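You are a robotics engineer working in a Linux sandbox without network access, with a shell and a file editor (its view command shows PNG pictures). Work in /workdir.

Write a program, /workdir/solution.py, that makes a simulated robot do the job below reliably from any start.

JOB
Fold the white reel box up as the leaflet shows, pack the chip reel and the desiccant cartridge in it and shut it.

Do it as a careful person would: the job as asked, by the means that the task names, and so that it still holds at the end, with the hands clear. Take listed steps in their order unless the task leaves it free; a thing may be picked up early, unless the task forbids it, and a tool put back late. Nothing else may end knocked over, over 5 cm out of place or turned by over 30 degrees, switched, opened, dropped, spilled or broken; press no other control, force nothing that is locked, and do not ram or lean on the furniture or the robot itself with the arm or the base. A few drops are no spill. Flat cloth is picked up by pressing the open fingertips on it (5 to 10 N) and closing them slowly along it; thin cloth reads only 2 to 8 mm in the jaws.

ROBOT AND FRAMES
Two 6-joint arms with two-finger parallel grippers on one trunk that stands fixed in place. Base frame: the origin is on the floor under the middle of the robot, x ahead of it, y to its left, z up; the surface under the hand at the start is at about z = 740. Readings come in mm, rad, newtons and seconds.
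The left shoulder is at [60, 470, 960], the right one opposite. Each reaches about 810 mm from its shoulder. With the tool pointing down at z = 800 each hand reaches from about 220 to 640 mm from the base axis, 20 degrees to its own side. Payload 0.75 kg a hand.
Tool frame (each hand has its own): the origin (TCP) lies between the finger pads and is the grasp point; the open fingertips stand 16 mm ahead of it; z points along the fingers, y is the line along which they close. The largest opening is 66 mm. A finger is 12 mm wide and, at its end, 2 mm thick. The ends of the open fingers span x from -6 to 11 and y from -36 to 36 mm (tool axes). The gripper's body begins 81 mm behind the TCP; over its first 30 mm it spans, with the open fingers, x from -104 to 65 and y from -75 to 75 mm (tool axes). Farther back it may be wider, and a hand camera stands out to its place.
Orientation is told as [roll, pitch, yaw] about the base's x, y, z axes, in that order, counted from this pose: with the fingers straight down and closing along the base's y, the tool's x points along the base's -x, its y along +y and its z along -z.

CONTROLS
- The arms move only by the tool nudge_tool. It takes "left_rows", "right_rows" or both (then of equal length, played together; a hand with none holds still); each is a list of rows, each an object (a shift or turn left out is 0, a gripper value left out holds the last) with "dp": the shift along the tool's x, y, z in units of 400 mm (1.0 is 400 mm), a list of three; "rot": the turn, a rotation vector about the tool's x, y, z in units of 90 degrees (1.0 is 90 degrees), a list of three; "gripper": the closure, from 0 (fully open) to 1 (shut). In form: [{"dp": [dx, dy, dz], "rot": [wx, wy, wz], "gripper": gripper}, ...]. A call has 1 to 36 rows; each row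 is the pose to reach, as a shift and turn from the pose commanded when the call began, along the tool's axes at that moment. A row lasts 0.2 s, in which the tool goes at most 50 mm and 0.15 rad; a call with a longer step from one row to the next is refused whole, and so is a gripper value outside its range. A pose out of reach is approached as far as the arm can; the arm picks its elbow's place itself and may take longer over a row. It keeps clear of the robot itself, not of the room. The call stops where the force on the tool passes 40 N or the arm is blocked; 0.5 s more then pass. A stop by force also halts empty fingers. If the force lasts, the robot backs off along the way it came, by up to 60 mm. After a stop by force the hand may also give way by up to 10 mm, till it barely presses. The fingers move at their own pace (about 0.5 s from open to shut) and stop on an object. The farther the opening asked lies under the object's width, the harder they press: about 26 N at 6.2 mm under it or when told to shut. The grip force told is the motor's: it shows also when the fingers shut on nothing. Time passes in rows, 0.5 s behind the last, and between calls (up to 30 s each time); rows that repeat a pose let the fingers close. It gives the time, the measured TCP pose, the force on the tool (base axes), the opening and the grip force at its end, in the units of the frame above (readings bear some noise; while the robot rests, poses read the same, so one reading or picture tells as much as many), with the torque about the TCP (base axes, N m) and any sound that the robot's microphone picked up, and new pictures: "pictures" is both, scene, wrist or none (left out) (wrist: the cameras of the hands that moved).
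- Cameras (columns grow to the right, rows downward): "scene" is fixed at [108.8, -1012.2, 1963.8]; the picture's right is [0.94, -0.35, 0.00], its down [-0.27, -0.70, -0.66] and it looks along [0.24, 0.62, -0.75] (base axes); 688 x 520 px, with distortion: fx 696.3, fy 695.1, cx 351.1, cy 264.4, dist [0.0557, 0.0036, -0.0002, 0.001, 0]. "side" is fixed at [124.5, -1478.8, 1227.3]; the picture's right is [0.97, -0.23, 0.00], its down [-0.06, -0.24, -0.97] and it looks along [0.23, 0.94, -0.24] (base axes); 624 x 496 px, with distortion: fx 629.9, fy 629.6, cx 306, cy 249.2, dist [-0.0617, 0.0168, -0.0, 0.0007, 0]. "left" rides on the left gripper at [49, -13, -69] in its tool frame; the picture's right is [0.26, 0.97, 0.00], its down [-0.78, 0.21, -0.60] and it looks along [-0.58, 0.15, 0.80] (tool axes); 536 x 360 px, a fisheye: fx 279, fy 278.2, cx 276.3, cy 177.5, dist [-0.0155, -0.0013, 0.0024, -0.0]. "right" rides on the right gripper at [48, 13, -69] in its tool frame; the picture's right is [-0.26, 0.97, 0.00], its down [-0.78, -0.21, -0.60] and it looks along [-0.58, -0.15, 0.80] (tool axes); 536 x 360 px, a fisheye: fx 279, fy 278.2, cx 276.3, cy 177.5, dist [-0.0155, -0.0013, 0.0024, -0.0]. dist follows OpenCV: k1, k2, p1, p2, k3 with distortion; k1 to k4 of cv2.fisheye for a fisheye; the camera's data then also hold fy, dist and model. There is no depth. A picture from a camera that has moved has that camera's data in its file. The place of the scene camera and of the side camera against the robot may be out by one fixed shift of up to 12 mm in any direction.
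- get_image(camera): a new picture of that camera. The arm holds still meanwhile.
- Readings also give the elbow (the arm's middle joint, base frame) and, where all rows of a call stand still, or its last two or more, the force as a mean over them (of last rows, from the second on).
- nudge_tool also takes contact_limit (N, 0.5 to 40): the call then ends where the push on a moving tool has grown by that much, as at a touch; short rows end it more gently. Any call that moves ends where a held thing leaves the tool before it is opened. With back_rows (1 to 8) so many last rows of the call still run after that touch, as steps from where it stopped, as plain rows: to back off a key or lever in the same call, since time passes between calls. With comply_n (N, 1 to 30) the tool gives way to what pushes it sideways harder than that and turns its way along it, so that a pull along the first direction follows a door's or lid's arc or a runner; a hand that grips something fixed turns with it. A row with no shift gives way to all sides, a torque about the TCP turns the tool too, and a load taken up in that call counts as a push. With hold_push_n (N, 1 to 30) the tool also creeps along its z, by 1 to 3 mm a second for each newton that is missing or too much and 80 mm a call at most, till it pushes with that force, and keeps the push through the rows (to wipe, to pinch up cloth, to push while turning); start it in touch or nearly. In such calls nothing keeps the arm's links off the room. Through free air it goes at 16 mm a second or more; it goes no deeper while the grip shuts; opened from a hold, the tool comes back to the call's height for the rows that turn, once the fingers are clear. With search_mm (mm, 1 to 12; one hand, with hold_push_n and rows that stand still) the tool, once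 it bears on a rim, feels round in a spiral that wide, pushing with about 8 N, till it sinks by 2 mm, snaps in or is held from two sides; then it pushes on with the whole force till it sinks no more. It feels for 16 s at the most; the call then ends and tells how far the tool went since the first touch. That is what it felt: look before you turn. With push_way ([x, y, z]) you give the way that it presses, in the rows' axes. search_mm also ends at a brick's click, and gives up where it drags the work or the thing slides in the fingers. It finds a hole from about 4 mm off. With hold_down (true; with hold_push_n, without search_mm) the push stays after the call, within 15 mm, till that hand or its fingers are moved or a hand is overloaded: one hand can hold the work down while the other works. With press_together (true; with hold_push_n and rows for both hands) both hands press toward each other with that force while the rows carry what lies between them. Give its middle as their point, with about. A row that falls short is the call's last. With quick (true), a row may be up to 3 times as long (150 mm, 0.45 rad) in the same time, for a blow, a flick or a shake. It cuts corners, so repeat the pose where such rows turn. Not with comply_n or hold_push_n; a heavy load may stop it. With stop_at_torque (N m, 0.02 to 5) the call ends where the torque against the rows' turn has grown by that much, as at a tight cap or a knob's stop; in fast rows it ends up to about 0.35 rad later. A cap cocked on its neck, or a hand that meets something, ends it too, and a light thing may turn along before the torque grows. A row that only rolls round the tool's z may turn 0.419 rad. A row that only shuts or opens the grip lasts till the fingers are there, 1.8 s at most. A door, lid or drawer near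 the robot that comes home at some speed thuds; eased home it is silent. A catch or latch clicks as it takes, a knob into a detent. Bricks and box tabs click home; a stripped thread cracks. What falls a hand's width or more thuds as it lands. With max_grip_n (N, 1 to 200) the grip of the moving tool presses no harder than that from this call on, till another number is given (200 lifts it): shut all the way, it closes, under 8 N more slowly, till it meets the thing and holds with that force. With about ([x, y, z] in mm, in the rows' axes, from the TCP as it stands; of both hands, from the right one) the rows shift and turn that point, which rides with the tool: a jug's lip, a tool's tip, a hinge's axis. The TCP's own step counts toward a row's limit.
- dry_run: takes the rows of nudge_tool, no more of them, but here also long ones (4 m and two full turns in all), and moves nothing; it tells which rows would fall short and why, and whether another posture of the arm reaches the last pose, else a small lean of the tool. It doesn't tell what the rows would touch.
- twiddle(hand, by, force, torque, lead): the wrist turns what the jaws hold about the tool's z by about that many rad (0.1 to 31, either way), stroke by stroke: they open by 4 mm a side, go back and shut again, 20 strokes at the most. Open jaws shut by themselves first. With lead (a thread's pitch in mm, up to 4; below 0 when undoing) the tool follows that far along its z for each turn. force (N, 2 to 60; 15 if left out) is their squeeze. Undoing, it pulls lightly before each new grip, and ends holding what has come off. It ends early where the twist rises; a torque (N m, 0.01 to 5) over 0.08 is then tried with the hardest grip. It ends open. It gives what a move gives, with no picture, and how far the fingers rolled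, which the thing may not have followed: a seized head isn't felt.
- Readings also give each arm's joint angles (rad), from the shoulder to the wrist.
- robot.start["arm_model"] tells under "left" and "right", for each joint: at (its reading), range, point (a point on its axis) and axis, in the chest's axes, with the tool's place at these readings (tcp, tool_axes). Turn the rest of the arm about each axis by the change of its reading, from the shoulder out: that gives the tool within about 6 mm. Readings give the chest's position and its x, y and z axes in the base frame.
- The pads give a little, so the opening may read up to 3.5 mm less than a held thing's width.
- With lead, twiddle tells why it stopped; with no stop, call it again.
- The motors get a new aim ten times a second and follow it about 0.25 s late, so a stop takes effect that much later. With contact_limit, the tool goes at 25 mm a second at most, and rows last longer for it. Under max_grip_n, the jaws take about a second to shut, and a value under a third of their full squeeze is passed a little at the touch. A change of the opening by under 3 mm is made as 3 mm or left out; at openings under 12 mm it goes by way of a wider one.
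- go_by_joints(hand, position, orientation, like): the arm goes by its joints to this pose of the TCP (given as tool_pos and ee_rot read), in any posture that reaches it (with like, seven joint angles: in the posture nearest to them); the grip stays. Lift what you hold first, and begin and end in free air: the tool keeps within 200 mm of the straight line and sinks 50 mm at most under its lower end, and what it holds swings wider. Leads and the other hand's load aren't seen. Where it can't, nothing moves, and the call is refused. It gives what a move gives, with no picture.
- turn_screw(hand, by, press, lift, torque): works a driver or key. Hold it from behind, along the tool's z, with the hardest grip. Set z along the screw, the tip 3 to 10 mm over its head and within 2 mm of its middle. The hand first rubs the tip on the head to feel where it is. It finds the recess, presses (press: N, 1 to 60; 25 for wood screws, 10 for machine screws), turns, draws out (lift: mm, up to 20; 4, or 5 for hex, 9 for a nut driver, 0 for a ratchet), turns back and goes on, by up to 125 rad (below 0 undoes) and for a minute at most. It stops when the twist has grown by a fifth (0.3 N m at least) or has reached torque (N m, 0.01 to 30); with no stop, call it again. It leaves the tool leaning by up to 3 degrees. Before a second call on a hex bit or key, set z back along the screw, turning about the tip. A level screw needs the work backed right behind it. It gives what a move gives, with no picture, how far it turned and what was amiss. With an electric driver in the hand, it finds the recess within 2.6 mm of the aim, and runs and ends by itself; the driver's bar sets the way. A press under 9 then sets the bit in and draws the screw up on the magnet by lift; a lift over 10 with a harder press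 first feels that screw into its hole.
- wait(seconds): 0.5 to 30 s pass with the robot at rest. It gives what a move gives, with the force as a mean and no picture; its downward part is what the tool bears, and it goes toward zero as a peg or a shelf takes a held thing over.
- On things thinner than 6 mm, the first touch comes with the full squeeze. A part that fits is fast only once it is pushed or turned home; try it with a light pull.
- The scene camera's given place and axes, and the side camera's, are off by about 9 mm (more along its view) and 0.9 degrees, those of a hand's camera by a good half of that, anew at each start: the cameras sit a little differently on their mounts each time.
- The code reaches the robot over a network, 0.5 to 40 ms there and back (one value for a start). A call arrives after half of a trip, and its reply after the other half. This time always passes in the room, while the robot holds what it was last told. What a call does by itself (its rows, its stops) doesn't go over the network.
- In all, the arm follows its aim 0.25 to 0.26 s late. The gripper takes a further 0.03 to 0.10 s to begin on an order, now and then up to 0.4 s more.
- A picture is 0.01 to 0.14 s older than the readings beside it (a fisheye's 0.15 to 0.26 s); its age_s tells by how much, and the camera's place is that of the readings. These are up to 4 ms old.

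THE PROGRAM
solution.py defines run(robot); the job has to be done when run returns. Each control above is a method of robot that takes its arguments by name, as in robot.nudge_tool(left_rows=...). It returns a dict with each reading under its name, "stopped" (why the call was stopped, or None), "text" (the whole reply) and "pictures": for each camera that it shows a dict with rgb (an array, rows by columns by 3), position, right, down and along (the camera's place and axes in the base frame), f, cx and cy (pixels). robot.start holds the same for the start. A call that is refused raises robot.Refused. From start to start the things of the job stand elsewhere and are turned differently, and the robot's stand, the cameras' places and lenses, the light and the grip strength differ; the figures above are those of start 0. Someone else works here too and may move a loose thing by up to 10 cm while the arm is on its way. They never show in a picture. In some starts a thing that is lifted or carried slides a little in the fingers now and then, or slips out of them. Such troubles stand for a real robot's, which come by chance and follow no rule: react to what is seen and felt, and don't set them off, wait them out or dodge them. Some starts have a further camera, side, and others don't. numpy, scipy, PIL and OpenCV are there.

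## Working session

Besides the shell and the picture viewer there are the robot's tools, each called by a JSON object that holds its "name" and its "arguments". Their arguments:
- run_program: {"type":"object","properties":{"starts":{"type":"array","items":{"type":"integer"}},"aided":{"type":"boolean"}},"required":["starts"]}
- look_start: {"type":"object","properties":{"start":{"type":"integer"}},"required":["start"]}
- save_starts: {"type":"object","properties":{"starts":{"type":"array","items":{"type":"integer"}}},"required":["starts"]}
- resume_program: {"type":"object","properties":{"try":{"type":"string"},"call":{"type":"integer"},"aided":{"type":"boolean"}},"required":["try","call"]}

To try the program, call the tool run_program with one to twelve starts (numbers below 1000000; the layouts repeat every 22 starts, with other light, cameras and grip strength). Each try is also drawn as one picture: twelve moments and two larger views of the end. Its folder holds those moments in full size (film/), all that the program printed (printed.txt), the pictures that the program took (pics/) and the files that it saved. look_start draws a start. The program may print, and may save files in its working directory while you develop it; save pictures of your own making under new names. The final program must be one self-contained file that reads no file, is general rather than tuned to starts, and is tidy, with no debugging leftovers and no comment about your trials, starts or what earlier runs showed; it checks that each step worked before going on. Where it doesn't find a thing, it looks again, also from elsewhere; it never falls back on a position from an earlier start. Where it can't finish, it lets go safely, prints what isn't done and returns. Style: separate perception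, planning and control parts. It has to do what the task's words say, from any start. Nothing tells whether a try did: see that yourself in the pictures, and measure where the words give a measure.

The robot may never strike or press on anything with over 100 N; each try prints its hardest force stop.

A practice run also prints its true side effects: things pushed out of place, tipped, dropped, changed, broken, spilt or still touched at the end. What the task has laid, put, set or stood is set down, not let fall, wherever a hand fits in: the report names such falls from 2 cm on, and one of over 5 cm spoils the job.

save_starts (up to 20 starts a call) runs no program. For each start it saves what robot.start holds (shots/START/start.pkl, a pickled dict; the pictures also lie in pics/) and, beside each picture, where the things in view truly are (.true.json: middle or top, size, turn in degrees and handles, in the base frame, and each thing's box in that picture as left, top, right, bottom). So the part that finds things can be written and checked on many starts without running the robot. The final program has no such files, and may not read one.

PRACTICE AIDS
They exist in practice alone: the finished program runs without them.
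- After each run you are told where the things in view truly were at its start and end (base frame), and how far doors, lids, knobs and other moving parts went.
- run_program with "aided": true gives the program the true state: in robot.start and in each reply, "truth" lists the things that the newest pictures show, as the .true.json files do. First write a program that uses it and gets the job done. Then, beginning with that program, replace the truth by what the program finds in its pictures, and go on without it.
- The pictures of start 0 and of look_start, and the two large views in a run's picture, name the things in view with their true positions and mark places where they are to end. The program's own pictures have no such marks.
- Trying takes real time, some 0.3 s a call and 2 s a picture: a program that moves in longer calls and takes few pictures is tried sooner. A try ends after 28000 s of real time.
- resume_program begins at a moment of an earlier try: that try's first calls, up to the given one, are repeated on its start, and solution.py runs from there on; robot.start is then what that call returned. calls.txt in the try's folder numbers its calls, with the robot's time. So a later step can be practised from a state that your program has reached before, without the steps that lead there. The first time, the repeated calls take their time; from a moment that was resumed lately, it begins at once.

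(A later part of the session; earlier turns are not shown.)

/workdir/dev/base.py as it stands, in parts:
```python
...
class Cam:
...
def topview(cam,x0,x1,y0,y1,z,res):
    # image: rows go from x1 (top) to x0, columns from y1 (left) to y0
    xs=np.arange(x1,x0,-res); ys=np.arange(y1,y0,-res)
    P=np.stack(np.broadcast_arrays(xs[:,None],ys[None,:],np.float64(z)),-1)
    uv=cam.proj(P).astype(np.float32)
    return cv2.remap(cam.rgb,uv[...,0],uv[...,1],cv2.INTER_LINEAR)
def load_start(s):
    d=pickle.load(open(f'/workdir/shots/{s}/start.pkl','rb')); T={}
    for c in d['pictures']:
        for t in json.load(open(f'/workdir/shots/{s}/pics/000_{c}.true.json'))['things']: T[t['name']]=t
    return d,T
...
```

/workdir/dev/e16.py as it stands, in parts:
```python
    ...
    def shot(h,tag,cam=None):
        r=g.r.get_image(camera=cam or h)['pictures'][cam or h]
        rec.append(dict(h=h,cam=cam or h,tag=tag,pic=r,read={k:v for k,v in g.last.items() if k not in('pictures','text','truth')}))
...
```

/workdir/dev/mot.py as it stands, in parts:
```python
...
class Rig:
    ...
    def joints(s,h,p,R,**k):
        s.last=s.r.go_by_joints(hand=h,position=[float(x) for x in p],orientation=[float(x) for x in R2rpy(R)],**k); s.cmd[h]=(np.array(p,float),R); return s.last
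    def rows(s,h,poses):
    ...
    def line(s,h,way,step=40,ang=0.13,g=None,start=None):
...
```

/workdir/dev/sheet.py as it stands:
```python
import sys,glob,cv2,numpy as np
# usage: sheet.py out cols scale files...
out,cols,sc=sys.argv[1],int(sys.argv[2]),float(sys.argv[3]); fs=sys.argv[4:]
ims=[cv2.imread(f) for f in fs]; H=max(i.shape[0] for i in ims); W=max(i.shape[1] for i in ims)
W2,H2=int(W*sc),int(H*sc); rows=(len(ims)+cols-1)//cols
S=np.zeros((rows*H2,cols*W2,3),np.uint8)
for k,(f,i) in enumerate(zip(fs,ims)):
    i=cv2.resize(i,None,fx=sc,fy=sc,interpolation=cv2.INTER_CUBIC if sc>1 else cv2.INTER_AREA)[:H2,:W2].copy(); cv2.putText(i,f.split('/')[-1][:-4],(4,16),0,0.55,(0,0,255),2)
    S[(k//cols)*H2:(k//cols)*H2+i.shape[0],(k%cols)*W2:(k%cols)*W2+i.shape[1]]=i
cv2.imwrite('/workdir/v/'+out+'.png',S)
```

```bash
cd /workdir && python3 - <<'E'
import sys; sys.path.insert(0,'dev')
from base import *
ims=[]
for s in range(22):
    d,T=load_start(s); c=Cam(d['pictures']['scene']); im=np.ascontiguousarray(topview(c,120,900,-650,750,740,3.6)[...,::-1])
    for x in(200,400,600): cv2.line(im,(0,int((900-x)/3.6)),(12,int((900-x)/3.6)),(0,0,255),1); cv2.line(im,(200,int((900-x)/3.6)),(216,int((900-x)/3.6)),(0,0,255),1)
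    cv2.putText(im,str(s),(4,16),0,.6,(0,0,255),2); ims.append(im)
ims+=[ims[0]*0]*2
cv2.imwrite('v/a.png',np.vstack([np.hstack(ims[i:i+4]) for i in range(0,24,4)]))
E
```

```text
(no output)
```

View /workdir/v/a.png

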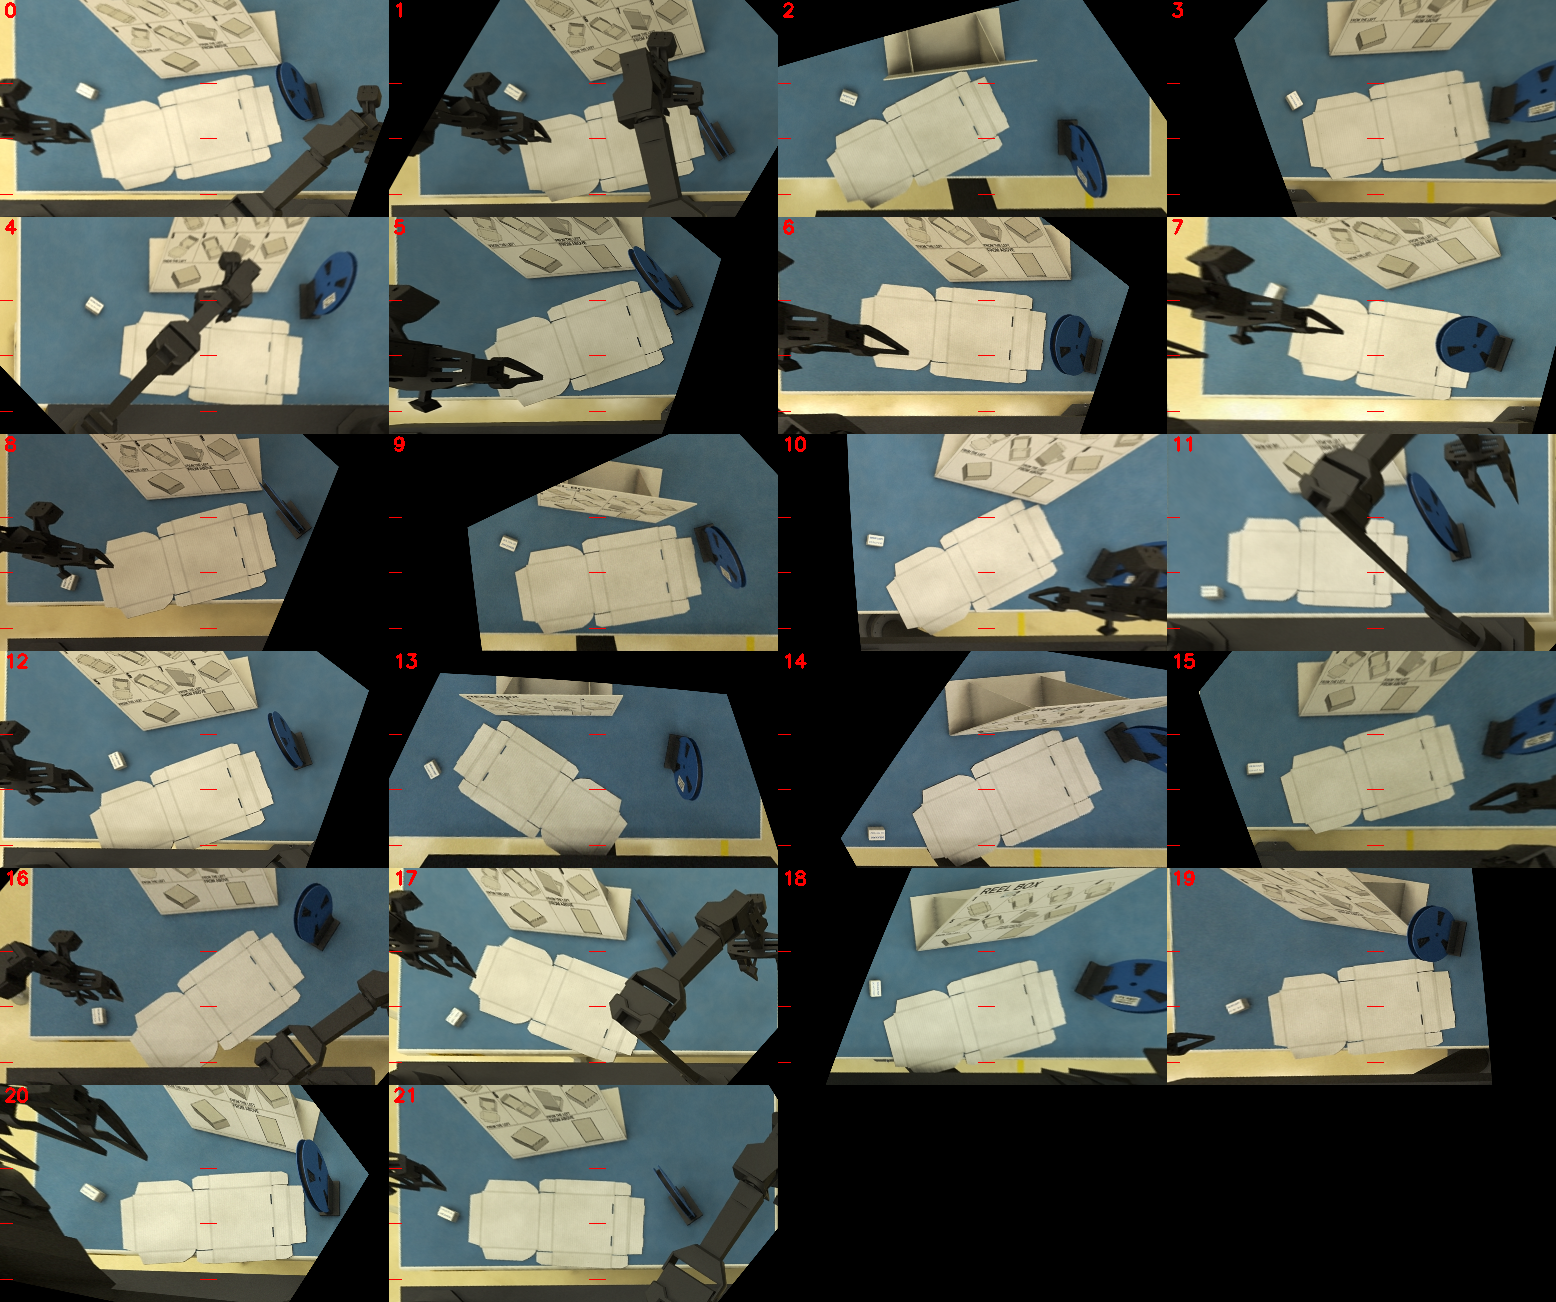

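```bash
cd /workdir && for r in runs/*; do echo -n "$r:$(ls $r/pics/*.png 2>/dev/null | grep -v /000_ | wc -l) "; done; echo; ls runs/01[0-6]*/pics/*.png | grep -v /000_ | tr '\n' ' '
```

```text
runs/003_start0:19 runs/004_start0:0 runs/005_start0:0 runs/006_start4:8 runs/007_start18:0 runs/007_start4:0 runs/008_start4:5 runs/009_start4:4 runs/010_start4:3 runs/011_start4:1 runs/012_start4:1 runs/013_start21:7 runs/014_start4:3 runs/015_start4:1 runs/016_start21:1 runs/017_start21:1 runs/018_start21:11 runs/019_start4:1 runs/020_start11:1 runs/020_start4:1 runs/021_start21:2 runs/022_start19:30 runs/022_start21:40 runs/022_start6:30 
runs/010_start4/pics/021_right.png runs/010_start4/pics/052_right.png runs/010_start4/pics/053_scene.png runs/011_start4/pics/008_right.png runs/012_start4/pics/009_right.png runs/013_start21/pics/010_right.png runs/013_start21/pics/011_scene.png runs/013_start21/pics/012_side.png runs/013_start21/pics/015_right.png runs/013_start21/pics/021_right.png runs/013_start21/pics/030_right.png runs/013_start21/pics/031_side.png runs/014_start4/pics/050_scene.png runs/014_start4/pics/069_right.png runs/014_start4/pics/070_scene.png runs/015_start4/pics/008_right.png runs/016_start21/pics/008_right.png 
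```

```bash
cd /workdir && python3 dev/sheet.py a 2 1.1 runs/010_start4/pics/052_right.png runs/013_start21/pics/030_right.png runs/014_start4/pics/069_right.png runs/014_start4/pics/070_scene.png
```

```text
(no output)
```

View /workdir/v/a.png

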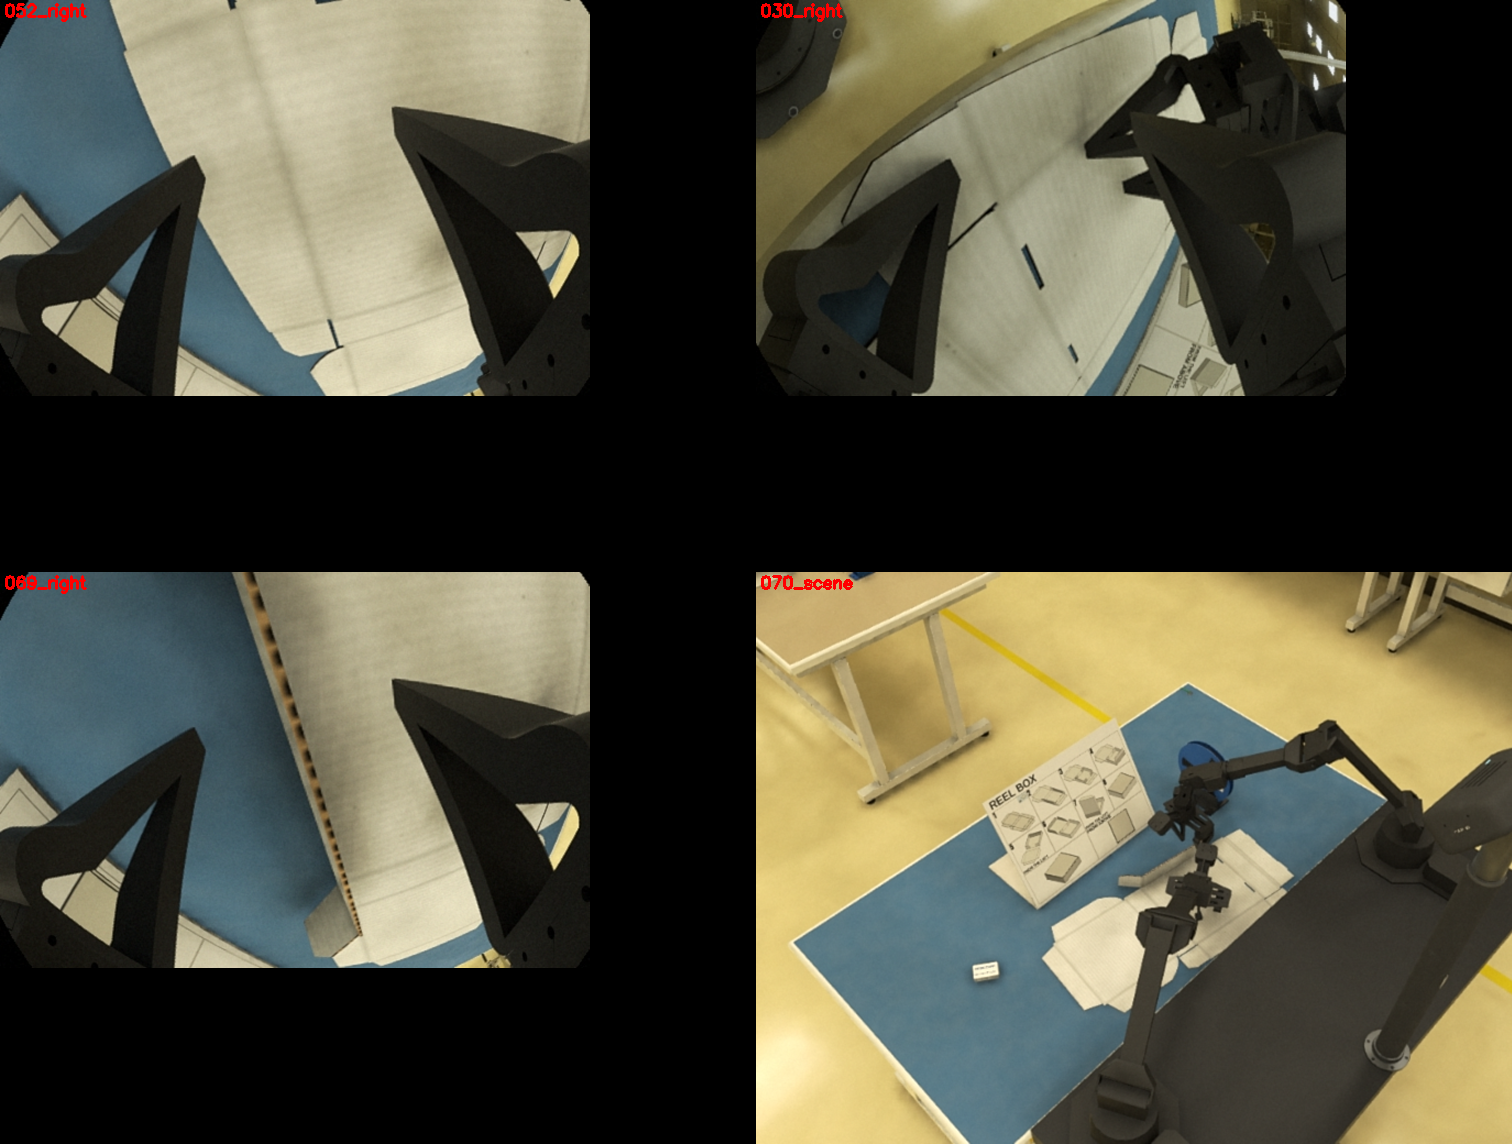

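```bash
mkdir -p /workdir/src && cd /workdir/src && cat > a_geom.py <<'E'
"""Fold the reel box, pack the chip reel and the desiccant cartridge, and shut it.

Lengths are in mm and forces in N; angles are in rad, except hinge angles and hand attitudes (degrees).
The box frame has its origin on the table under the middle of the base, u across the box and v toward the lid.
"""
import copy
from dataclasses import dataclass, field, replace

import cv2
import numpy as np
from scipy.spatial.transform import Rotation

# ======================================================================================================
# Geometry
# ======================================================================================================

TABLE = 740.
EX, EY, EZ = np.eye(3)
HAND_DOWN = np.diag([-1., 1., -1.])


class Failure(Exception):
    """A step could not be done."""


class Unreachable(Failure):
    """A pose is out of reach or too near to something."""


def vec(*values):
    return np.array(values, float)


def unit(v):
    v = np.asarray(v, float)
    return v / (np.linalg.norm(v, axis=-1, keepdims=True) + 1e-12)


def rot(v):
    return cv2.Rodrigues(np.asarray(v, float))[0]


def rotvec(R):
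    return Rotation.from_matrix(R).as_rotvec()


def turn(axis, degrees):
    return rot(np.asarray(axis, float) * np.radians(degrees))


def polar(radius, degrees):
    return radius * np.cos(np.radians(degrees)), radius * np.sin(np.radians(degrees))


def wrap(angle):
    return (angle + np.pi) % (2 * np.pi) - np.pi


def twist(axis, point):
    """Angular and linear velocity of a unit turn about an axis through a point."""
    return np.r_[axis, np.cross(point, axis)]


def slide(axis):
    return np.r_[0., 0., 0., axis]


def hand_axes(along, closing):
    """Tool axes with the fingers pointing along one direction and closing as nearly as may be along another."""
    z = unit(along)
    y = unit(closing - z * (z @ closing))
    return np.stack([np.cross(y, z), y, z], 1)


def inside(outline, points):
    a = np.asarray(outline, float)
    b = np.roll(a, -1, 0)
    x, y = points[..., 0, None], points[..., 1, None]
    crossing = a[:, 0] + (y - a[:, 1]) * (b[:, 0] - a[:, 0]) / (b[:, 1] - a[:, 1] + 1e-9)
    return (((a[:, 1] > y) != (b[:, 1] > y)) & (x < crossing)).sum(-1) % 2 == 1


# ======================================================================================================
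# Models: the arms
# ======================================================================================================

HANDS = ('left', 'right')
SHOULDER = {'left': vec(60, 470, 960), 'right': vec(60, -470, 960)}
UPPER_ARM, FOREARM, WRIST, ELBOW_OFFSET = 305.94, 300., 199.75, 0.1974
SHOULDER_LIMIT, ROLL_LIMIT, PITCH_LIMIT = 1.2217, 3.054, 2.199
OPEN = 66.
TIP_X, TIP_Z, TIP_HALF_WIDTH = 3.5, 16., 5.2


def other(hand):
    return HANDS[hand == 'left']


def fingertip(finger=0, gap=OPEN, corner=0):
    """The end of a finger (-1 or 1 along the tool's y; 0 for shut jaws) in tool axes."""
    return vec(TIP_X + corner * TIP_HALF_WIDTH, finger * gap / 2, TIP_Z)


def _about_y(a):
    c, s = np.cos(a), np.sin(a)
    return np.array([[c, 0, s], [0, 1, 0], [-s, 0, c]])


def _about_z(a):
    c, s = np.cos(a), np.sin(a)
    return np.array([[c, -s, 0], [s, c, 0], [0, 0, 1]])


class Posture:
    """Forward kinematics. Joints: waist, shoulder, elbow, forearm roll, wrist pitch, wrist roll."""

    def __init__(self, hand, q):
        waist = _about_z(q[0])
        forearm = waist @ _about_y(q[1] + q[2])
        rolled = forearm @ _about_z(q[3])
        self.R = rolled @ _about_y(q[4]) @ _about_z(q[5])
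        self.shoulder = SHOULDER[hand]
        self.elbow = self.shoulder + UPPER_ARM * (waist @ _about_y(q[1] + ELBOW_OFFSET))[:, 2]
        self.wrist = self.elbow + FOREARM * forearm[:, 2]
        self.p = self.wrist + WRIST * self.R[:, 2]
        self.axes = np.array([EZ, waist[:, 1], waist[:, 1], forearm[:, 2], rolled[:, 1], self.R[:, 2]])
        self.origins = np.array([self.shoulder, self.shoulder, self.elbow, self.wrist, self.wrist, self.wrist])

    def jacobian(self, point):
        """Velocity of a point of the hand for each joint."""
        return np.cross(self.axes, point - self.origins)


def inverse(hand, p, R):
    """Joint angles for a pose of the TCP, and their margin to the limits (negative: out of reach)."""
    wrist = p - WRIST * R[:, 2] - SHOULDER[hand]
    waist, radius, distance = np.arctan2(wrist[1], wrist[0]), np.hypot(wrist[0], wrist[1]), np.linalg.norm(wrist)
    cosine = (distance ** 2 - UPPER_ARM ** 2 - FOREARM ** 2) / (2 * UPPER_ARM * FOREARM)
    bend = np.arccos(np.clip(cosine, -1, 1))
    upper = np.arctan2(radius, wrist[2]) - np.arctan2(FOREARM * np.sin(bend), UPPER_ARM + FOREARM * np.cos(bend))
    M = (_about_z(waist) @ _about_y(upper + bend)).T @ R
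    q = vec(waist, upper - ELBOW_OFFSET, bend + ELBOW_OFFSET,
            np.arctan2(M[1, 2], M[0, 2]), np.arccos(np.clip(M[2, 2], -1, 1)), np.arctan2(M[2, 1], -M[2, 0]))
    margin = min(SHOULDER_LIMIT - q[1], bend - .2 - max(cosine - 1, 0), 2.7 - bend, ROLL_LIMIT - abs(q[3]),
                 q[4] - .2, PITCH_LIMIT - q[4], ROLL_LIMIT - abs(q[5]))
    return q, margin


class Kinematics:
    """An arm with its errors: six joint offsets, a shift of its foot and two tilts of it."""
    SPREAD = vec(.015, .02, .02, .035, .025, .035, 3, 3, 4, .005, .005)

    def __init__(self, hand, errors):
        self.hand, self.offsets = hand, errors[:6]
        self.tilt = rot([errors[9], errors[10], 0])
        self.shift = SHOULDER[hand] - self.tilt @ SHOULDER[hand] + errors[6:9]

    def pose(self, q):
        posture = Posture(self.hand, q + self.offsets)
        return self.tilt @ posture.p + self.shift, self.tilt @ posture.R

    def joints(self, p, R):
        q, margin = inverse(self.hand, self.tilt.T @ (p - self.shift), self.tilt.T @ R)
        return q - self.offsets, margin

    def twists(self, q):
        """How each error moves the hand."""
        posture = Posture(self.hand, q + self.offsets)
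        return np.array([twist(a, o) for a, o in zip(posture.axes, posture.origins)]
                        + [slide(a) for a in np.eye(3)] + [twist(a, posture.shoulder) for a in (EX, EY)])


# ======================================================================================================
# Models: the box
# ======================================================================================================

CARD = 3.
SIDE_U, EAR_V, WALL_V, WALL, LID_V, FLAP_V, WING_U = 106.5, 108.2, 111.6, 51.6, 162.5, 375.6, 102.


def _mirror(outline):
    return [(-u, v) for u, v in outline][::-1]


def _symmetric(half):
    return half + _mirror(half)


_SIDE = [(SIDE_U, -EAR_V), (158.1, -EAR_V), (158.1, EAR_V), (SIDE_U, EAR_V)]
_BACK_EAR = [(109.5, EAR_V), (156.3, EAR_V), (156.3, 147.5), (146.3, 166.5), (109.5, 166.5)]
_FRONT_EAR = [(109.5, -169.5), (146.3, -169.5), (156.3, -150.5), (156.3, -EAR_V), (109.5, -EAR_V)]
_WING = [(WING_U, 167), (113, 171.5), (124, 181.5), (136, 197), (145.5, 215), (145.5, 352), (WING_U, 369)]
_INNER = [(43, -221), (45, -224), (73, -224), (75, -221), (102, -221), (104, -169.2)]

# name: parent, a point on the crease, direction away from the crease, outline; all on the flat blank
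PANELS = {
    'base': (None, None, None, _symmetric([(SIDE_U, -WALL_V), (SIDE_U, WALL_V)])),
    'side+': ('base', (SIDE_U, 0), (1, 0), _SIDE),
    'side-': ('base', (-SIDE_U, 0), (-1, 0), _mirror(_SIDE)),
    'back ear+': ('side+', (0, EAR_V), (0, 1), _BACK_EAR),
    'back ear-': ('side-', (0, EAR_V), (0, 1), _mirror(_BACK_EAR)),
    'front ear+': ('side+', (0, -EAR_V), (0, -1), _FRONT_EAR),
    'front ear-': ('side-', (0, -EAR_V), (0, -1), _mirror(_FRONT_EAR)),
    'front': ('base', (0, -WALL_V), (0, -1), _symmetric([(108, -162.7), (108, -WALL_V)])),
    'top': ('front', (0, -162.7), (0, -1), _symmetric([(104.3, -169.2), (104.3, -162.7)])),
    'inner': ('top', (0, -169.2), (0, -1), _symmetric(_INNER)),
    'back': ('base', (0, WALL_V), (0, 1), _symmetric([(108, WALL_V), (108, LID_V)])),
    'lid': ('back', (0, LID_V), (0, 1), _symmetric([(WING_U, LID_V), (WING_U, FLAP_V)])),
    'wing+': ('lid', (WING_U, 0), (1, 0), _WING),
    'wing-': ('lid', (-WING_U, 0), (-1, 0), _mirror(_WING)),
    'flap': ('lid', (0, FLAP_V), (0, 1), _symmetric([(99, FLAP_V), (86, 418.5)])),
}
NAMES = list(PANELS)
HINGES = NAMES[1:]


def _lineage(name):
    return [name] + _lineage(PANELS[name][0]) if name else []


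CARRIES = np.array([[hinge in _lineage(name) for hinge in HINGES] for name in NAMES])


def sided(name, sign):
    return name + ('+' if sign > 0 else '-')


class Box:
    """The box at one place, with its hinges at given angles."""

    def __init__(self, x, y, yaw, angles=None):
        self.origin, self.yaw, self.R = vec(x, y, TABLE), yaw, _about_z(yaw)
        self.angles = {name: 0. for name in HINGES} | (angles or {})
        self.frames, self.hinges = {'base': (self.R, self.origin)}, {}
        for name in HINGES:
            parent, point, out, _ = PANELS[name]
            R, t = self.frames[parent]
            axis, centre = vec(out[1], -out[0], 0), vec(*point, CARD / 2)
            folded = R @ turn(axis, self.angles[name])
            self.frames[name] = (folded, t + (R - folded) @ centre)
            self.hinges[name] = (R @ axis, t + R @ centre)

    def folded(self, angles):
        return Box(*self.origin[:2], self.yaw, self.angles | angles)

    def at(self, u, v, z=0., panel='base'):
        R, t = self.frames[panel]
        return t + R @ vec(u, v, z)

    def way(self, u, v, z=0.):
        return self.R @ vec(u, v, z)

    def local(self, points):
        return (points - self.origin) @ self.R

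    def place(self, points, panels):
        """Where points of the flat blank are now."""
        R, t = (np.array([self.frames[name][i] for name in NAMES])[panels] for i in (0, 1))
        return np.einsum('nij,nj->ni', R, points) + t


E
cat > b_vision.py <<'E'
# ======================================================================================================
# Perception: cameras and pictures
# ======================================================================================================

class Camera:
    """A picture with the lens and the place of its camera."""

    def __init__(self, picture):
        u, _, vt = np.linalg.svd(np.array([picture['right'], picture['down'], picture['along']], float))
        self.p, self.R = vec(*picture['position']), u @ vt
        self.f, self.c = vec(picture['f'], picture.get('fy', picture['f'])), vec(picture['cx'], picture['cy'])
        self.dist, self.fisheye = vec(*picture.get('dist', [0] * 5)), picture.get('model') == 'fisheye'
        self.rgb = picture['rgb']

    def moved(self, R, shift):
        camera = copy.copy(self)
        camera.p, camera.R = R @ self.p + shift, self.R @ R.T
        return camera

    def nudged(self, change, pivot):
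        """The camera shifted by change[:3] and turned by change[3:] about a point."""
        R = rot(change[3:])
        return self.moved(R, pivot - R @ pivot + change[:3])

    def project(self, points):
        q = (points - self.p) @ self.R.T
        if self.fisheye:
            r = np.hypot(q[..., 0], q[..., 1]) + 1e-9
            theta = np.arctan2(r, q[..., 2])
            return q[..., :2] * (theta * np.polyval([*self.dist[3::-1], 1], theta ** 2) / r)[..., None] * self.f + self.c
        m = q[..., :2] / np.maximum(q[..., 2:], 1e-3)
        return self._distort(m) * self.f + self.c

    def _distort(self, m):
        k1, k2, p1, p2, k3 = self.dist
        x, y = m[..., 0], m[..., 1]
        r2 = np.minimum(x * x + y * y, 2.)
        gain = 1 + r2 * (k1 + r2 * (k2 + r2 * k3))
        return np.stack([x * gain + 2 * p1 * x * y + p2 * (r2 + 2 * x * x),
                         y * gain + p1 * (r2 + 2 * y * y) + 2 * p2 * x * y], -1)

    def sees(self, points, border=6):
        uv = self.project(points)
        size = vec(*self.rgb.shape[1::-1])
        return (uv > border).all(-1) & (uv < size - 1 - border).all(-1) & ((points - self.p) @ self.R[2] > 20)

    def gradient(self, points):
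        """Pixels per mm along each base axis, shaped (points, 2, 3)."""
        uv = self.project(points)
        return np.stack([self.project(points + .05 * axis) - uv for axis in np.eye(3)], -1) / .05


def sample(image, uv):
    """Bilinear lookup of an image at any array of pixel positions."""
    flat = uv.reshape(-1, 2).astype(np.float32)
    grid = np.vstack([flat, np.zeros((1000 - len(flat) % 1000, 2), np.float32)]).reshape(-1, 1000, 2)
    values = cv2.remap(image, grid, None, cv2.INTER_LINEAR, borderMode=cv2.BORDER_REPLICATE)
    return values.reshape(-1, *image.shape[2:])[:len(flat)].reshape(*uv.shape[:-1], *image.shape[2:])


def blur(image, sigma):
    return cv2.GaussianBlur(image.astype(np.float32), (0, 0), sigma)


def peaks(response, positions):
    """Position (finer than the steps) and height of the greatest value in each row."""
    i = np.arange(len(response))
    j = np.clip(response.argmax(1), 1, response.shape[1] - 2)
    before, best, after = response[i, j - 1], response[i, j], response[i, j + 1]
    shift = np.clip(.5 * (before - after) / np.minimum(before - 2 * best + after, -1e-6), -1, 1)
    return positions[j] + shift * (positions[1] - positions[0]), best


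def image_normals(camera, points, tangents, outwards):
    """Pixel positions of points on an edge, and the edge's unit normals there, pointing outward."""
    uv = camera.project(points)
    along = camera.project(points + tangents) - uv
    normals = unit(np.c_[along[:, 1], -along[:, 0]])
    return uv, normals * np.sign(((camera.project(points + outwards) - uv) * normals).sum(1))[:, None]


def finger_outline(gap):
    """Points, tangents and outward directions of the fingers' outline as the hand's camera sees it."""
    near, far = fingertip(corner=1), fingertip(corner=-1)
    back, pad = vec(16.67, 17.62, -24), vec(-11.44, 2.4, -14)
    middle = (near + far + back + pad) / 4
    rows = [(a + (b - a) * t + vec(0, gap / 2, 0), unit(b - a), unit(a + (b - a) * t - middle))
            for a, b, steps in ((far, near, np.linspace(.2, .8, 6)), (near, back, np.linspace(.06, 1, 10)),
                                (far, pad, np.linspace(.08, 1, 10))) for t in steps]
    rows = np.array(rows)
    return np.concatenate([rows, rows * vec(1, -1, 1)]).transpose(1, 0, 2)


def fit_mount(camera, gap):
    """Correct a hand camera (given in tool axes) by the fingers' outline; also gives the share that fits."""
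    brightness = blur(camera.rgb.max(2), .6)
    points, tangents, outwards = finger_outline(gap)
    spread, change = vec(4, 4, 4, .006, .006, .006), np.zeros(6)
    for reach in (28, 14, 8, 4, 3):
        uv, normals = image_normals(camera.nudged(change, camera.p), points, tangents, outwards)
        steps = np.arange(-reach - 1, reach + 1.1, .5)
        profile = sample(brightness, uv[:, None] + normals[:, None] * steps[:, None])
        rise = (profile[:, 4:] - profile[:, :-4]) * (profile[:, :-4] < (70 if reach > 8 else 255))
        offsets, strength = peaks(rise, steps[2:-2])
        found = uv + normals * offsets[:, None]

        def misses(c):
            return ((found - camera.nudged(c, camera.p).project(points)) * normals).sum(1)

        for _ in range(3):
            miss = misses(change)
            weight = 2 * (strength > 18) / (1 + (miss / max(reach / 3, 1)) ** 2)
            J = np.stack([(miss - misses(change + e)) / e.sum() for e in np.diag(spread / 100)], 1)
            change = change + np.linalg.solve(J.T @ (J * weight[:, None]) + np.diag(spread ** -2),
                                              J.T @ (weight * miss) - change / spread ** 2)
    return camera.nudged(change, camera.p), np.mean((abs(misses(change)) < 1) & (strength > 18))


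class Tones:
    """What the pixels of a picture look like: card, the dark robot, or anything else."""

    def __init__(self, rgb):
        rgb = blur(rgb, .7)
        least, most = rgb.min(2), rgb.max(2)
        white = np.percentile(least, 97)
        self.pale = np.log(least + .07 * white)
        dark = most < .3 * np.percentile(most, 90)
        self.robot = cv2.dilate(cv2.morphologyEx(dark.astype(np.uint8), cv2.MORPH_OPEN, np.ones((7, 7))),
                                np.ones((7, 7))).astype(np.float32)
        self.blue = (rgb[..., 2] - rgb[..., 0]) / (rgb.sum(2) + 30)
        self.mat = (self.blue > .08) & ~dark
        self.card = np.where(dark, 0, np.where(self.mat, -1, 1)).astype(np.float32)


# ======================================================================================================
# Perception: the edges of the box
# ======================================================================================================

CUT, BEND, SCORE = range(3)


def _edge_table():
    """Rows of u, v, outward normal, panel and kind: cut edges, bends at creases, and dark lines on the card."""
    rows = []

    def add(a, b, name, kind, spacing):
        a, b = vec(*a), vec(*b)
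        length = np.linalg.norm(b - a)
        if length < 6:
            return
        count, normal = int(length / spacing), vec(b[1] - a[1], a[0] - b[0]) / length
        kin = [PANELS[k][3] for k in NAMES if name == PANELS[k][0] or k == PANELS[name][0]]
        for point in a + np.outer((np.arange(count) + .5) / count, b - a):
            joined = kind == CUT and any(inside(outline, point + .5 * normal) for outline in kin)
            rows.append((*point, *normal, NAMES.index(name), BEND if joined else kind))

    for name, (_, _, _, outline) in PANELS.items():
        for a, b in zip(outline, outline[1:] + outline[:1]):
            add(a, b, name, CUT, 5)
    scores = [((-100, WALL_V), (100, WALL_V), 'base'), ((-34, -WALL_V), (34, -WALL_V), 'base'),
              ((-96, LID_V), (96, LID_V), 'back'), ((-94, FLAP_V), (94, FLAP_V), 'lid')]
    for s in (1, -1):
        scores += [((s * SIDE_U, -100), (s * SIDE_U, 100), 'base'), ((s * 44, -105.7), (s * 74, -105.7), 'base'),
                   ((s * WING_U, 176), (s * WING_U, 362), 'lid')]
    for a, b, name in scores:
        add(a, b, name, SCORE, 6)
    return np.array(rows)


EDGE_TABLE = _edge_table()


def card_in_the_way(box, eye, points, own):
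    """For each line of sight: whether another panel lies before the point, and whether one lies on it at all."""
    before, anywhere = np.zeros(len(points), bool), np.zeros(len(points), bool)
    for k, name in enumerate(NAMES):
        R, t = box.frames[name]
        start = (eye - t) @ R
        sight = (points - t) @ R - start
        share = (CARD * (start[2] > CARD / 2) - start[2]) / np.where(abs(sight[:, 2]) < 1e-6, 1e-6, sight[:, 2])
        hit = (share > 0) & (own != k) & inside(PANELS[name][3], start[:2] + sight[:, :2] * share[:, None])
        anywhere |= hit
        before |= hit & ((1 - share) * np.linalg.norm(sight, axis=1) > 2)
    return before, anywhere


class Edges:
    """The edge points of the box that a camera can see."""

    def __init__(self, box, camera, panels=None):
        table = EDGE_TABLE if panels is None else EDGE_TABLE[np.isin(EDGE_TABLE[:, 4], panels)]
        panel, kind = table[:, 4].astype(int), table[:, 5].astype(int)
        inner = np.array([((camera.p - t) @ R)[2] > CARD / 2 for R, t in box.frames.values()])[panel]
        flat, normal = np.c_[table[:, :2], CARD * inner], np.c_[table[:, 2:4], np.zeros(len(table))]
        points = box.place(flat, panel)
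        outwards = box.place(flat + normal, panel) - points
        tangents = box.place(flat + np.cross(EZ, normal), panel) - points
        sight = camera.p - points
        across = unit(np.cross(tangents, sight))
        squint = (across * outwards).sum(1)
        across *= np.sign(squint)[:, None]
        scale = camera.f[0] / np.linalg.norm(sight, axis=1)
        hidden = card_in_the_way(box, camera.p, points, panel)[0]
        backed = card_in_the_way(box, camera.p, points + across * (2 + 2 / scale)[:, None], panel)[1]
        rim = CARD * scale * (unit(sight) * outwards).sum(1)
        bent = np.array([abs(box.angles[name]) > 12 for name in HINGES])
        by_bend = np.zeros(len(table), bool)
        for name in np.array(HINGES)[bent]:
            axis, centre = box.hinges[name]
            by_bend |= np.linalg.norm(np.cross(points - centre, axis), axis=1) < 9
        usable = np.where(kind == SCORE, inner & ~by_bend & (scale * abs(squint) > .45),
                          ~backed | (kind == CUT) & (rim > .8))
        keep = usable & ~hidden & camera.sees(points) & (abs(squint) > .12)
        self.flat, self.panel, self.kind, self.backed = flat[keep], panel[keep], kind[keep], backed[keep]
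        self.points, self.tangents, self.outwards = points[keep], tangents[keep], outwards[keep]
        self.uv, self.normals = image_normals(camera, self.points, self.tangents, self.outwards)
        self.gradient = np.einsum('ni,nij->nj', self.normals, camera.gradient(self.points))

    def measure(self, camera, tones, reach):
        """Offsets in pixels to the edges in the picture, whether one was found, and whether the robot hides it."""
        steps = np.arange(-reach - 1, reach + 1.1, .5)
        line = self.uv[:, None] + self.normals[:, None] * steps[:, None]
        profile = sample(tones.pale, line)
        response = profile[:, :-4] - profile[:, 4:]
        score = self.kind == SCORE
        response[score] = self._dark_lines(camera, tones, score, steps[2:-2]) if reach <= 7 else 0
        response[sample(tones.robot, line)[:, 2:-2] > .1] = 0
        offsets, strength = peaks(response, steps[2:-2])
        covered = sample(tones.robot, self.uv) > .1
        return offsets, (strength > .13) & ~covered, covered

    def _dark_lines(self, camera, tones, chosen, steps):
        points, tangents, outwards = self.points[chosen, None], self.tangents[chosen, None], self.outwards[chosen, None]
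        across = steps / (self.gradient * self.outwards).sum(1)[chosen, None]

        def tone(*offsets):
            return np.mean([sample(tones.pale, camera.project(points + outwards * (across + o)[..., None] + tangents * t))
                            for o in offsets for t in (-2, 0, 2)], 0)

        left, right = tone(-5, -4), tone(4, 5)
        return 5 * ((left + right) / 2 - tone(-1, 0, 1)) * (abs(left - right) < .1)


# ======================================================================================================
# Perception: one estimate of the arms' errors, the scene camera's error, and the state of the box
# ======================================================================================================

@dataclass
class Shot:
    """A picture; from a hand it has its camera in tool axes, and the joint readings."""
    source: str
    camera: Camera
    q: np.ndarray = None

    def __post_init__(self):
        self.tones = Tones(self.camera.rgb)


@dataclass
class Fit:
    """How well the model of the box lies on a picture."""
    panel: np.ndarray
    matched: np.ndarray

    def share(self, *names):
        chosen = np.isin(self.panel, [NAMES.index(name) for name in names or NAMES])
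        return self.matched[chosen].sum() / (chosen.sum() + 2.)

    def count(self, *names):
        return int(self.matched[np.isin(self.panel, [NAMES.index(name) for name in names or NAMES])].sum())


class Estimate:
    """A Kalman filter whose measurements are the edges of the box in pictures."""
    ARM = {'left': slice(0, 11), 'right': slice(11, 22)}
    SCENE, PLACE, ANGLES, JITTER = slice(22, 28), slice(28, 31), slice(31, 45), slice(45, 51)
    JITTER_SPREAD = vec(.6, .6, .8, .003, .003, .003)

    def __init__(self):
        self.x = np.zeros(51)
        self.P = np.diag(np.r_[Kinematics.SPREAD, Kinematics.SPREAD, 8, 8, 8, .012, .012, .012, 12, 12, .03,
                               np.full(len(HINGES), .1), self.JITTER_SPREAD] ** 2)

    def kinematics(self, hand, x=None):
        return Kinematics(hand, (self.x if x is None else x)[self.ARM[hand]])

    def box(self, x=None):
        x = self.x if x is None else x
        return Box(*x[self.PLACE], dict(zip(HINGES, x[self.ANGLES])))

    def _reset(self, index, value, spread):
        self.P[index, :] = self.P[:, index] = 0
        self.x[index], self.P[index, index] = value, spread ** 2

    def expect_place(self, x, y, yaw, spread, yaw_spread):
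        for i, value, s in zip(range(51)[self.PLACE], (x, y, yaw), (spread, spread, yaw_spread)):
            self._reset(i, value, s)

    def loosen_place(self, spread, yaw_spread):
        self.P[self.PLACE, self.PLACE] += np.diag(vec(spread, spread, yaw_spread) ** 2)

    def expect_angle(self, name, value, spread):
        self._reset(self.ANGLES.start + HINGES.index(name), value, spread)

    def angle_spread(self, name):
        i = self.ANGLES.start + HINGES.index(name)
        return np.sqrt(self.P[i, i])

    def camera(self, shot, x=None):
        """The camera of a shot in the base frame, and the twists by which the state moves it."""
        x = self.x if x is None else x
        twists = np.zeros((51, 6))
        if shot.q is None:
            part, camera, pivot = self.SCENE, shot.camera, shot.camera.p
        else:
            arm = self.kinematics(shot.source, x)
            pivot, R = arm.pose(shot.q)
            part, camera = self.JITTER, shot.camera.moved(R, pivot)
            twists[self.ARM[shot.source]] = arm.twists(shot.q)
        twists[part] = [slide(a) for a in np.eye(3)] + [twist(a, pivot) for a in np.eye(3)]
        return camera.nudged(x[part], pivot), twists

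    def _sensitivity(self, box, twists, points, panel, gradient):
        """Change of some pixel coordinates of points on the box with each entry of the state."""
        twists = -twists
        twists[self.PLACE] = slide(EX), slide(EY), twist(EZ, box.origin)
        twists[self.ANGLES] = [np.radians(twist(*box.hinges[name])) for name in HINGES]
        J = np.c_[np.cross(points, gradient), gradient] @ twists.T
        J[:, self.ANGLES] *= CARRIES[panel]
        return J

    def _search(self, shot):
        """The likely state that puts the outline of the box best on the border between card and mat."""
        box, (camera, twists) = self.box(), self.camera(shot)
        edges = Edges(box, camera)
        chosen = np.flatnonzero((edges.kind != SCORE) & ~edges.backed)[::2]
        if len(chosen) < 10:
            return self.x, 0.
        points, uv, normals = edges.points[chosen], edges.uv[chosen], edges.normals[chosen]
        gradient = camera.gradient(points)
        J = np.stack([self._sensitivity(box, twists, points, edges.panel[chosen], gradient[:, i]) for i in (0, 1)], 1)
        root = np.linalg.cholesky(self.P + 1e-12 * np.eye(51))
        _, gains, modes = np.linalg.svd(J.reshape(-1, 51) @ root, full_matrices=False)
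        doubt = gains[0] / np.sqrt(len(chosen))
        if doubt < 2.5:
            return self.x, doubt
        modes = root @ modes[:8].T
        motion, rng = J @ modes, np.random.default_rng(0)
        mean, spread = np.zeros(8), 1.3 * np.eye(8)
        for width in np.geomspace(max(doubt / 3, 2), 1.5, 5):
            trials = mean + rng.standard_normal((1500, 8)) @ spread
            moved = uv + np.einsum('nik,tk->tni', motion, trials)
            card, step = blur(shot.tones.card, width), normals * 1.5 * width
            merit = (sample(card, moved - step) - sample(card, moved + step)).sum(1) - (trials ** 2).sum(1)
            best = trials[np.argsort(-merit)[:40]]
            mean, spread = best[:10].mean(0), 1.2 * np.linalg.cholesky(np.cov(best.T) + 1e-5 * np.eye(8)).T
        return self.x + modes @ mean, doubt

    def fit(self, shot):
        """The state and covariance that a shot gives, and how well they fit it."""
        self.x[self.JITTER] = self.P[self.JITTER, :] = self.P[:, self.JITTER] = 0
        self.P[self.JITTER, self.JITTER] = np.diag(self.JITTER_SPREAD ** 2)
        x, doubt = self._search(shot)
        prior = np.linalg.inv(self.P)
        for reach in (12, 8, 6, 4, 3, 3) if doubt > 2.5 and shot.q is not None else (6, 4, 3, 3):
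            box, (camera, twists) = self.box(x), self.camera(shot, x)
            edges = Edges(box, camera)
            offsets, found, covered = edges.measure(camera, shot.tones, reach)
            J = self._sensitivity(box, twists, edges.points, edges.panel, edges.gradient)
            sharpness = np.linalg.norm(edges.gradient, axis=1) * vec(.4, 1.5, .7)[edges.kind]
            trust = found / (1.5 + 4 * sharpness ** 2)
            tolerance = max(reach / 5, .7) + sharpness
            step = np.zeros(51)
            for _ in range(6):
                weight = trust / (1 + ((offsets - J @ step) / tolerance) ** 2) ** 2
                information = J.T @ (J * weight[:, None]) + prior
                step = np.linalg.solve(information, J.T @ (weight * offsets) - prior @ (x - self.x))
            x = x + step
        matched = found & (abs(offsets - J @ step) < 1.2 + sharpness)
        counted = ~covered & (edges.kind != SCORE)
        return x, np.linalg.inv(information), Fit(edges.panel[counted], matched[counted])

    def update(self, shot, share=.55, count=25):
        """Take a shot in if the model fits it."""
        x, P, fit = self.fit(shot)
        if fit.share() < share or fit.count() < count:
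            return None
        self.x, self.P = x, (P + P.T) / 2
        return fit


E
cat > ../dev/lib.py <<'E'
import pickle,json,time,sys,glob,os
for f in sorted(glob.glob('/workdir/src/[a-y]_*.py')): exec(compile(open(f).read(),f,'exec'))
np.set_printoptions(precision=1,suppress=True,linewidth=200)
def load_start(s):
    d=pickle.load(open(f'/workdir/shots/{s}/start.pkl','rb')); T={}
    for c in d['pictures']:
        for t in json.load(open(f'/workdir/shots/{s}/pics/000_{c}.true.json'))['things']: T[t['name']]=t
    return d,T
def overlay(est,shot,scale=1.5,x=None):
    cam,_=est.camera(shot,x); e=Edges(est.box(x),cam); off,found,cov=e.measure(cam,shot.tones,3); im=cv2.resize(cam.rgb[...,::-1],None,fx=scale,fy=scale)
    for p,o,f,c in zip(e.uv,off,found,cov): cv2.circle(im,tuple(int(v) for v in (p+.5)*scale),1+int(scale>1.6),(128,128,128) if c else (0,200,0) if f and abs(o)<1.5 else (0,0,255) if f else (255,0,255),-1)
    return im
def sheet(ims,cols,name='a'):
    H=max(i.shape[0] for i in ims); W=max(i.shape[1] for i in ims); S=np.zeros((H*-(-len(ims)//cols),W*cols,3),np.uint8)
    for k,i in enumerate(ims): S[k//cols*H:k//cols*H+i.shape[0],k%cols*W:k%cols*W+i.shape[1]]=i
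    cv2.imwrite(f'/workdir/v/{name}.png',S)
E
cat > ../dev/t1.py <<'E'
exec(open('/workdir/dev/lib.py').read())
for s in(21,6,19):
    rec,c,yaw=pickle.load(open(f'/workdir/runs/022_start{s}/rec.pkl','rb')); est=Estimate(); est.expect_place(c[0]+8,c[1]-6,np.radians(yaw+1),12,.03); mounts={}; out=[]; t=time.time()
    for r in rec:
        if not isinstance(r['tag'],int): continue
        h=r['h']; p=vec(*r['read'][h+'_tool_pos']); R=Rotation.from_euler('xyz',r['read'][h+'_ee_rot']).as_matrix()@HAND_DOWN; cam=Camera(r['pic'])
        if h not in mounts: mounts[h],sh=fit_mount(cam.moved(R.T,-R.T@p),r['read'][h+'_gripper_width']); print(sh)
        m=copy.copy(mounts[h]); m.rgb=cam.rgb; shot=Shot(h,m,inverse(h,p,R)[0]); b0=est.box().local(est.kinematics(h).pose(shot.q)[0])
        f=est.update(shot); b1=est.box().local(est.kinematics(h).pose(shot.q)[0]+est.x[45:48])
        out.append('%s%d %.2f %s'%(h[0],r['tag'],f.share() if f else -1,b1-b0))
    print(s,'; '.join(out),'\n box err',est.x[28:30]-c[:2],np.degrees(est.x[30])-yaw,'%.1fs'%(time.time()-t)); print(np.degrees(est.x[:6]),est.x[6:9],np.degrees(est.x[11:17]),est.x[17:20])
E
python3 ../dev/t1.py
```

```text
1.0
0.9615384615384616
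21 l0 0.90 [ 7.9 -7.7  2.3]; l1 0.94 [ 0.6 -0.4 -0.3]; l2 0.94 [-0.6 -0.4  0.4]; l3 0.88 [0.2 1.9 1.7]; l4 0.91 [-0.1  0.6  0.1]; l5 0.84 [0.1 0.2 0.3]; l6 0.93 [ 0.8 -0.9  0.3]; l7 0.97 [ 0.3 -0.2  0.2]; l8 0.97 [-1.  -0.6 -0.2]; l9 0.97 [-0.1 -0.2  0.1]; l10 0.95 [-0.3  0.1 -0.3]; l11 0.97 [-0.   0.3  0.4]; r0 0.89 [5.6 6.6 6.5]; r1 0.94 [0.3 1.2 1.6]; r2 0.98 [-0.6 -0.1  0.1]; r3 0.89 [-0.8 -0.3  1. ]; r4 0.87 [0.  0.4 0.4]; r5 0.89 [ 0.1  0.  -0.3]; r6 0.94 [ 1.  -1.7  0.9]; r7 0.94 [-0.4 -0.5 -1.2]; r8 0.98 [-0.7  0.9  1. ]; r9 0.91 [-0.  -0.3  0.1]; r10 0.90 [-0.6 -0.7  0.9]; r11 0.99 [-0.4  0.5 -0.5] 
 box err [1.3 2.6] 0.2011355530479655 1.9s
[-0.9 -0.2  0.2  3.2 -0.6 -2. ] [-0.6 -1.2  3.7] [-0.3 -0.4 -0.1  1.4 -0.2 -1.7] [1.  0.7 5.9]
1.0
1.0
6 l0 0.98 [ 6.4 -4.   4.3]; l1 0.99 [ 1.6 -0.5 -1.4]; l2 0.97 [-0.4 -0.4 -0.5]; l3 0.97 [0.3 2.8 0.4]; l4 0.97 [-0.4  0.7 -0.5]; l5 0.97 [ 0.2 -0.1 -2. ]; l6 0.96 [-0.5  0.8 -2.9]; l7 0.98 [-0.  -0.1  0.5]; l8 0.97 [ 1.1  0.9 -1.3]; l9 0.97 [ 0.4  0.4 -0.6]; l10 0.95 [ 0.5 -0.2  0.6]; l11 0.97 [0.4 0.  0.5]; r0 0.98 [0.3 0.4 5.3]; r1 0.97 [ 0.1  0.9 -0.7]; r2 0.99 [-0.5 -0.3 -0.7]; r3 0.96 [-0.1 -1.1  0.3]; r4 0.93 [-0.3 -0.2  0.2]; r5 0.94 [-0.4 -0.2  0.6]; r6 0.95 [ 0.1 -0.1  0.9]; r7 0.97 [ 0.   0.1 -0.9]; r8 0.98 [-0.6 -0.4 -1.9]; r9 0.97 [ 0.5 -0.2  0.6]; r10 0.96 [-1.  -1.   1.1]; r11 0.98 [ 0.5 -0.1 -0. ] 
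 box err [1.8 1.4] 0.43173132612879517 1.8s
[ 0.4  0.1  0.3 -0.5 -0.3 -2.4] [0.3 0.5 4.2] [-0.4 -0.   0.1  1.6 -1.   1.5] [ 0.1 -0.9  4.5]
0.9807692307692307
1.0
19 l0 0.93 [ 7.3 -4.   7.5]; l1 0.99 [ 1.2 -0.6  0.5]; l2 0.95 [-0.6 -0.2 -1.6]; l3 0.94 [-1.4 -1.8  0.4]; l4 0.64 [-0.7 -0.  -0.4]; l5 -1.00 [0. 0. 0.]; l6 0.95 [ 0.2  0.4 -0.5]; l7 0.99 [ 0.4  0.2 -1.3]; l8 0.90 [-1.  -0.  -1.3]; l9 0.97 [ 0.1 -1.   1.9]; l10 0.92 [-0.7  1.6 -3.3]; l11 0.96 [ 0.1  0.3 -0.9]; r0 0.89 [2.4 6.  4.1]; r1 0.77 [-0.9  0.4  0.6]; r2 0.75 [-0.8 -0.1  0.1]; r3 0.76 [-1.6 -2.6 -0.4]; r4 0.88 [ 0.1  0.9 -1.3]; r5 0.85 [-0.4 -0.4  1.2]; r6 0.96 [-0.3 -1.6 -0.6]; r7 0.93 [ 0.4 -0.3 -0.3]; r8 0.98 [-1.1 -0.1 -2.5]; r9 0.71 [-0.1  0.1 -0.4]; r10 0.91 [-0.4 -0.6  0.8]; r11 0.83 [-0.2 -0.1  0.3] 
 box err [-0.9  0.6] 0.3072252632552912 1.8s
[ 0.1 -0.7  0.1  0.3  1.3  0.1] [ 1.3 -2.1  4.6] [ 1.3 -0.2  0.2 -3.1 -0.7  1.3] [-0.8  1.7  4.1]
```

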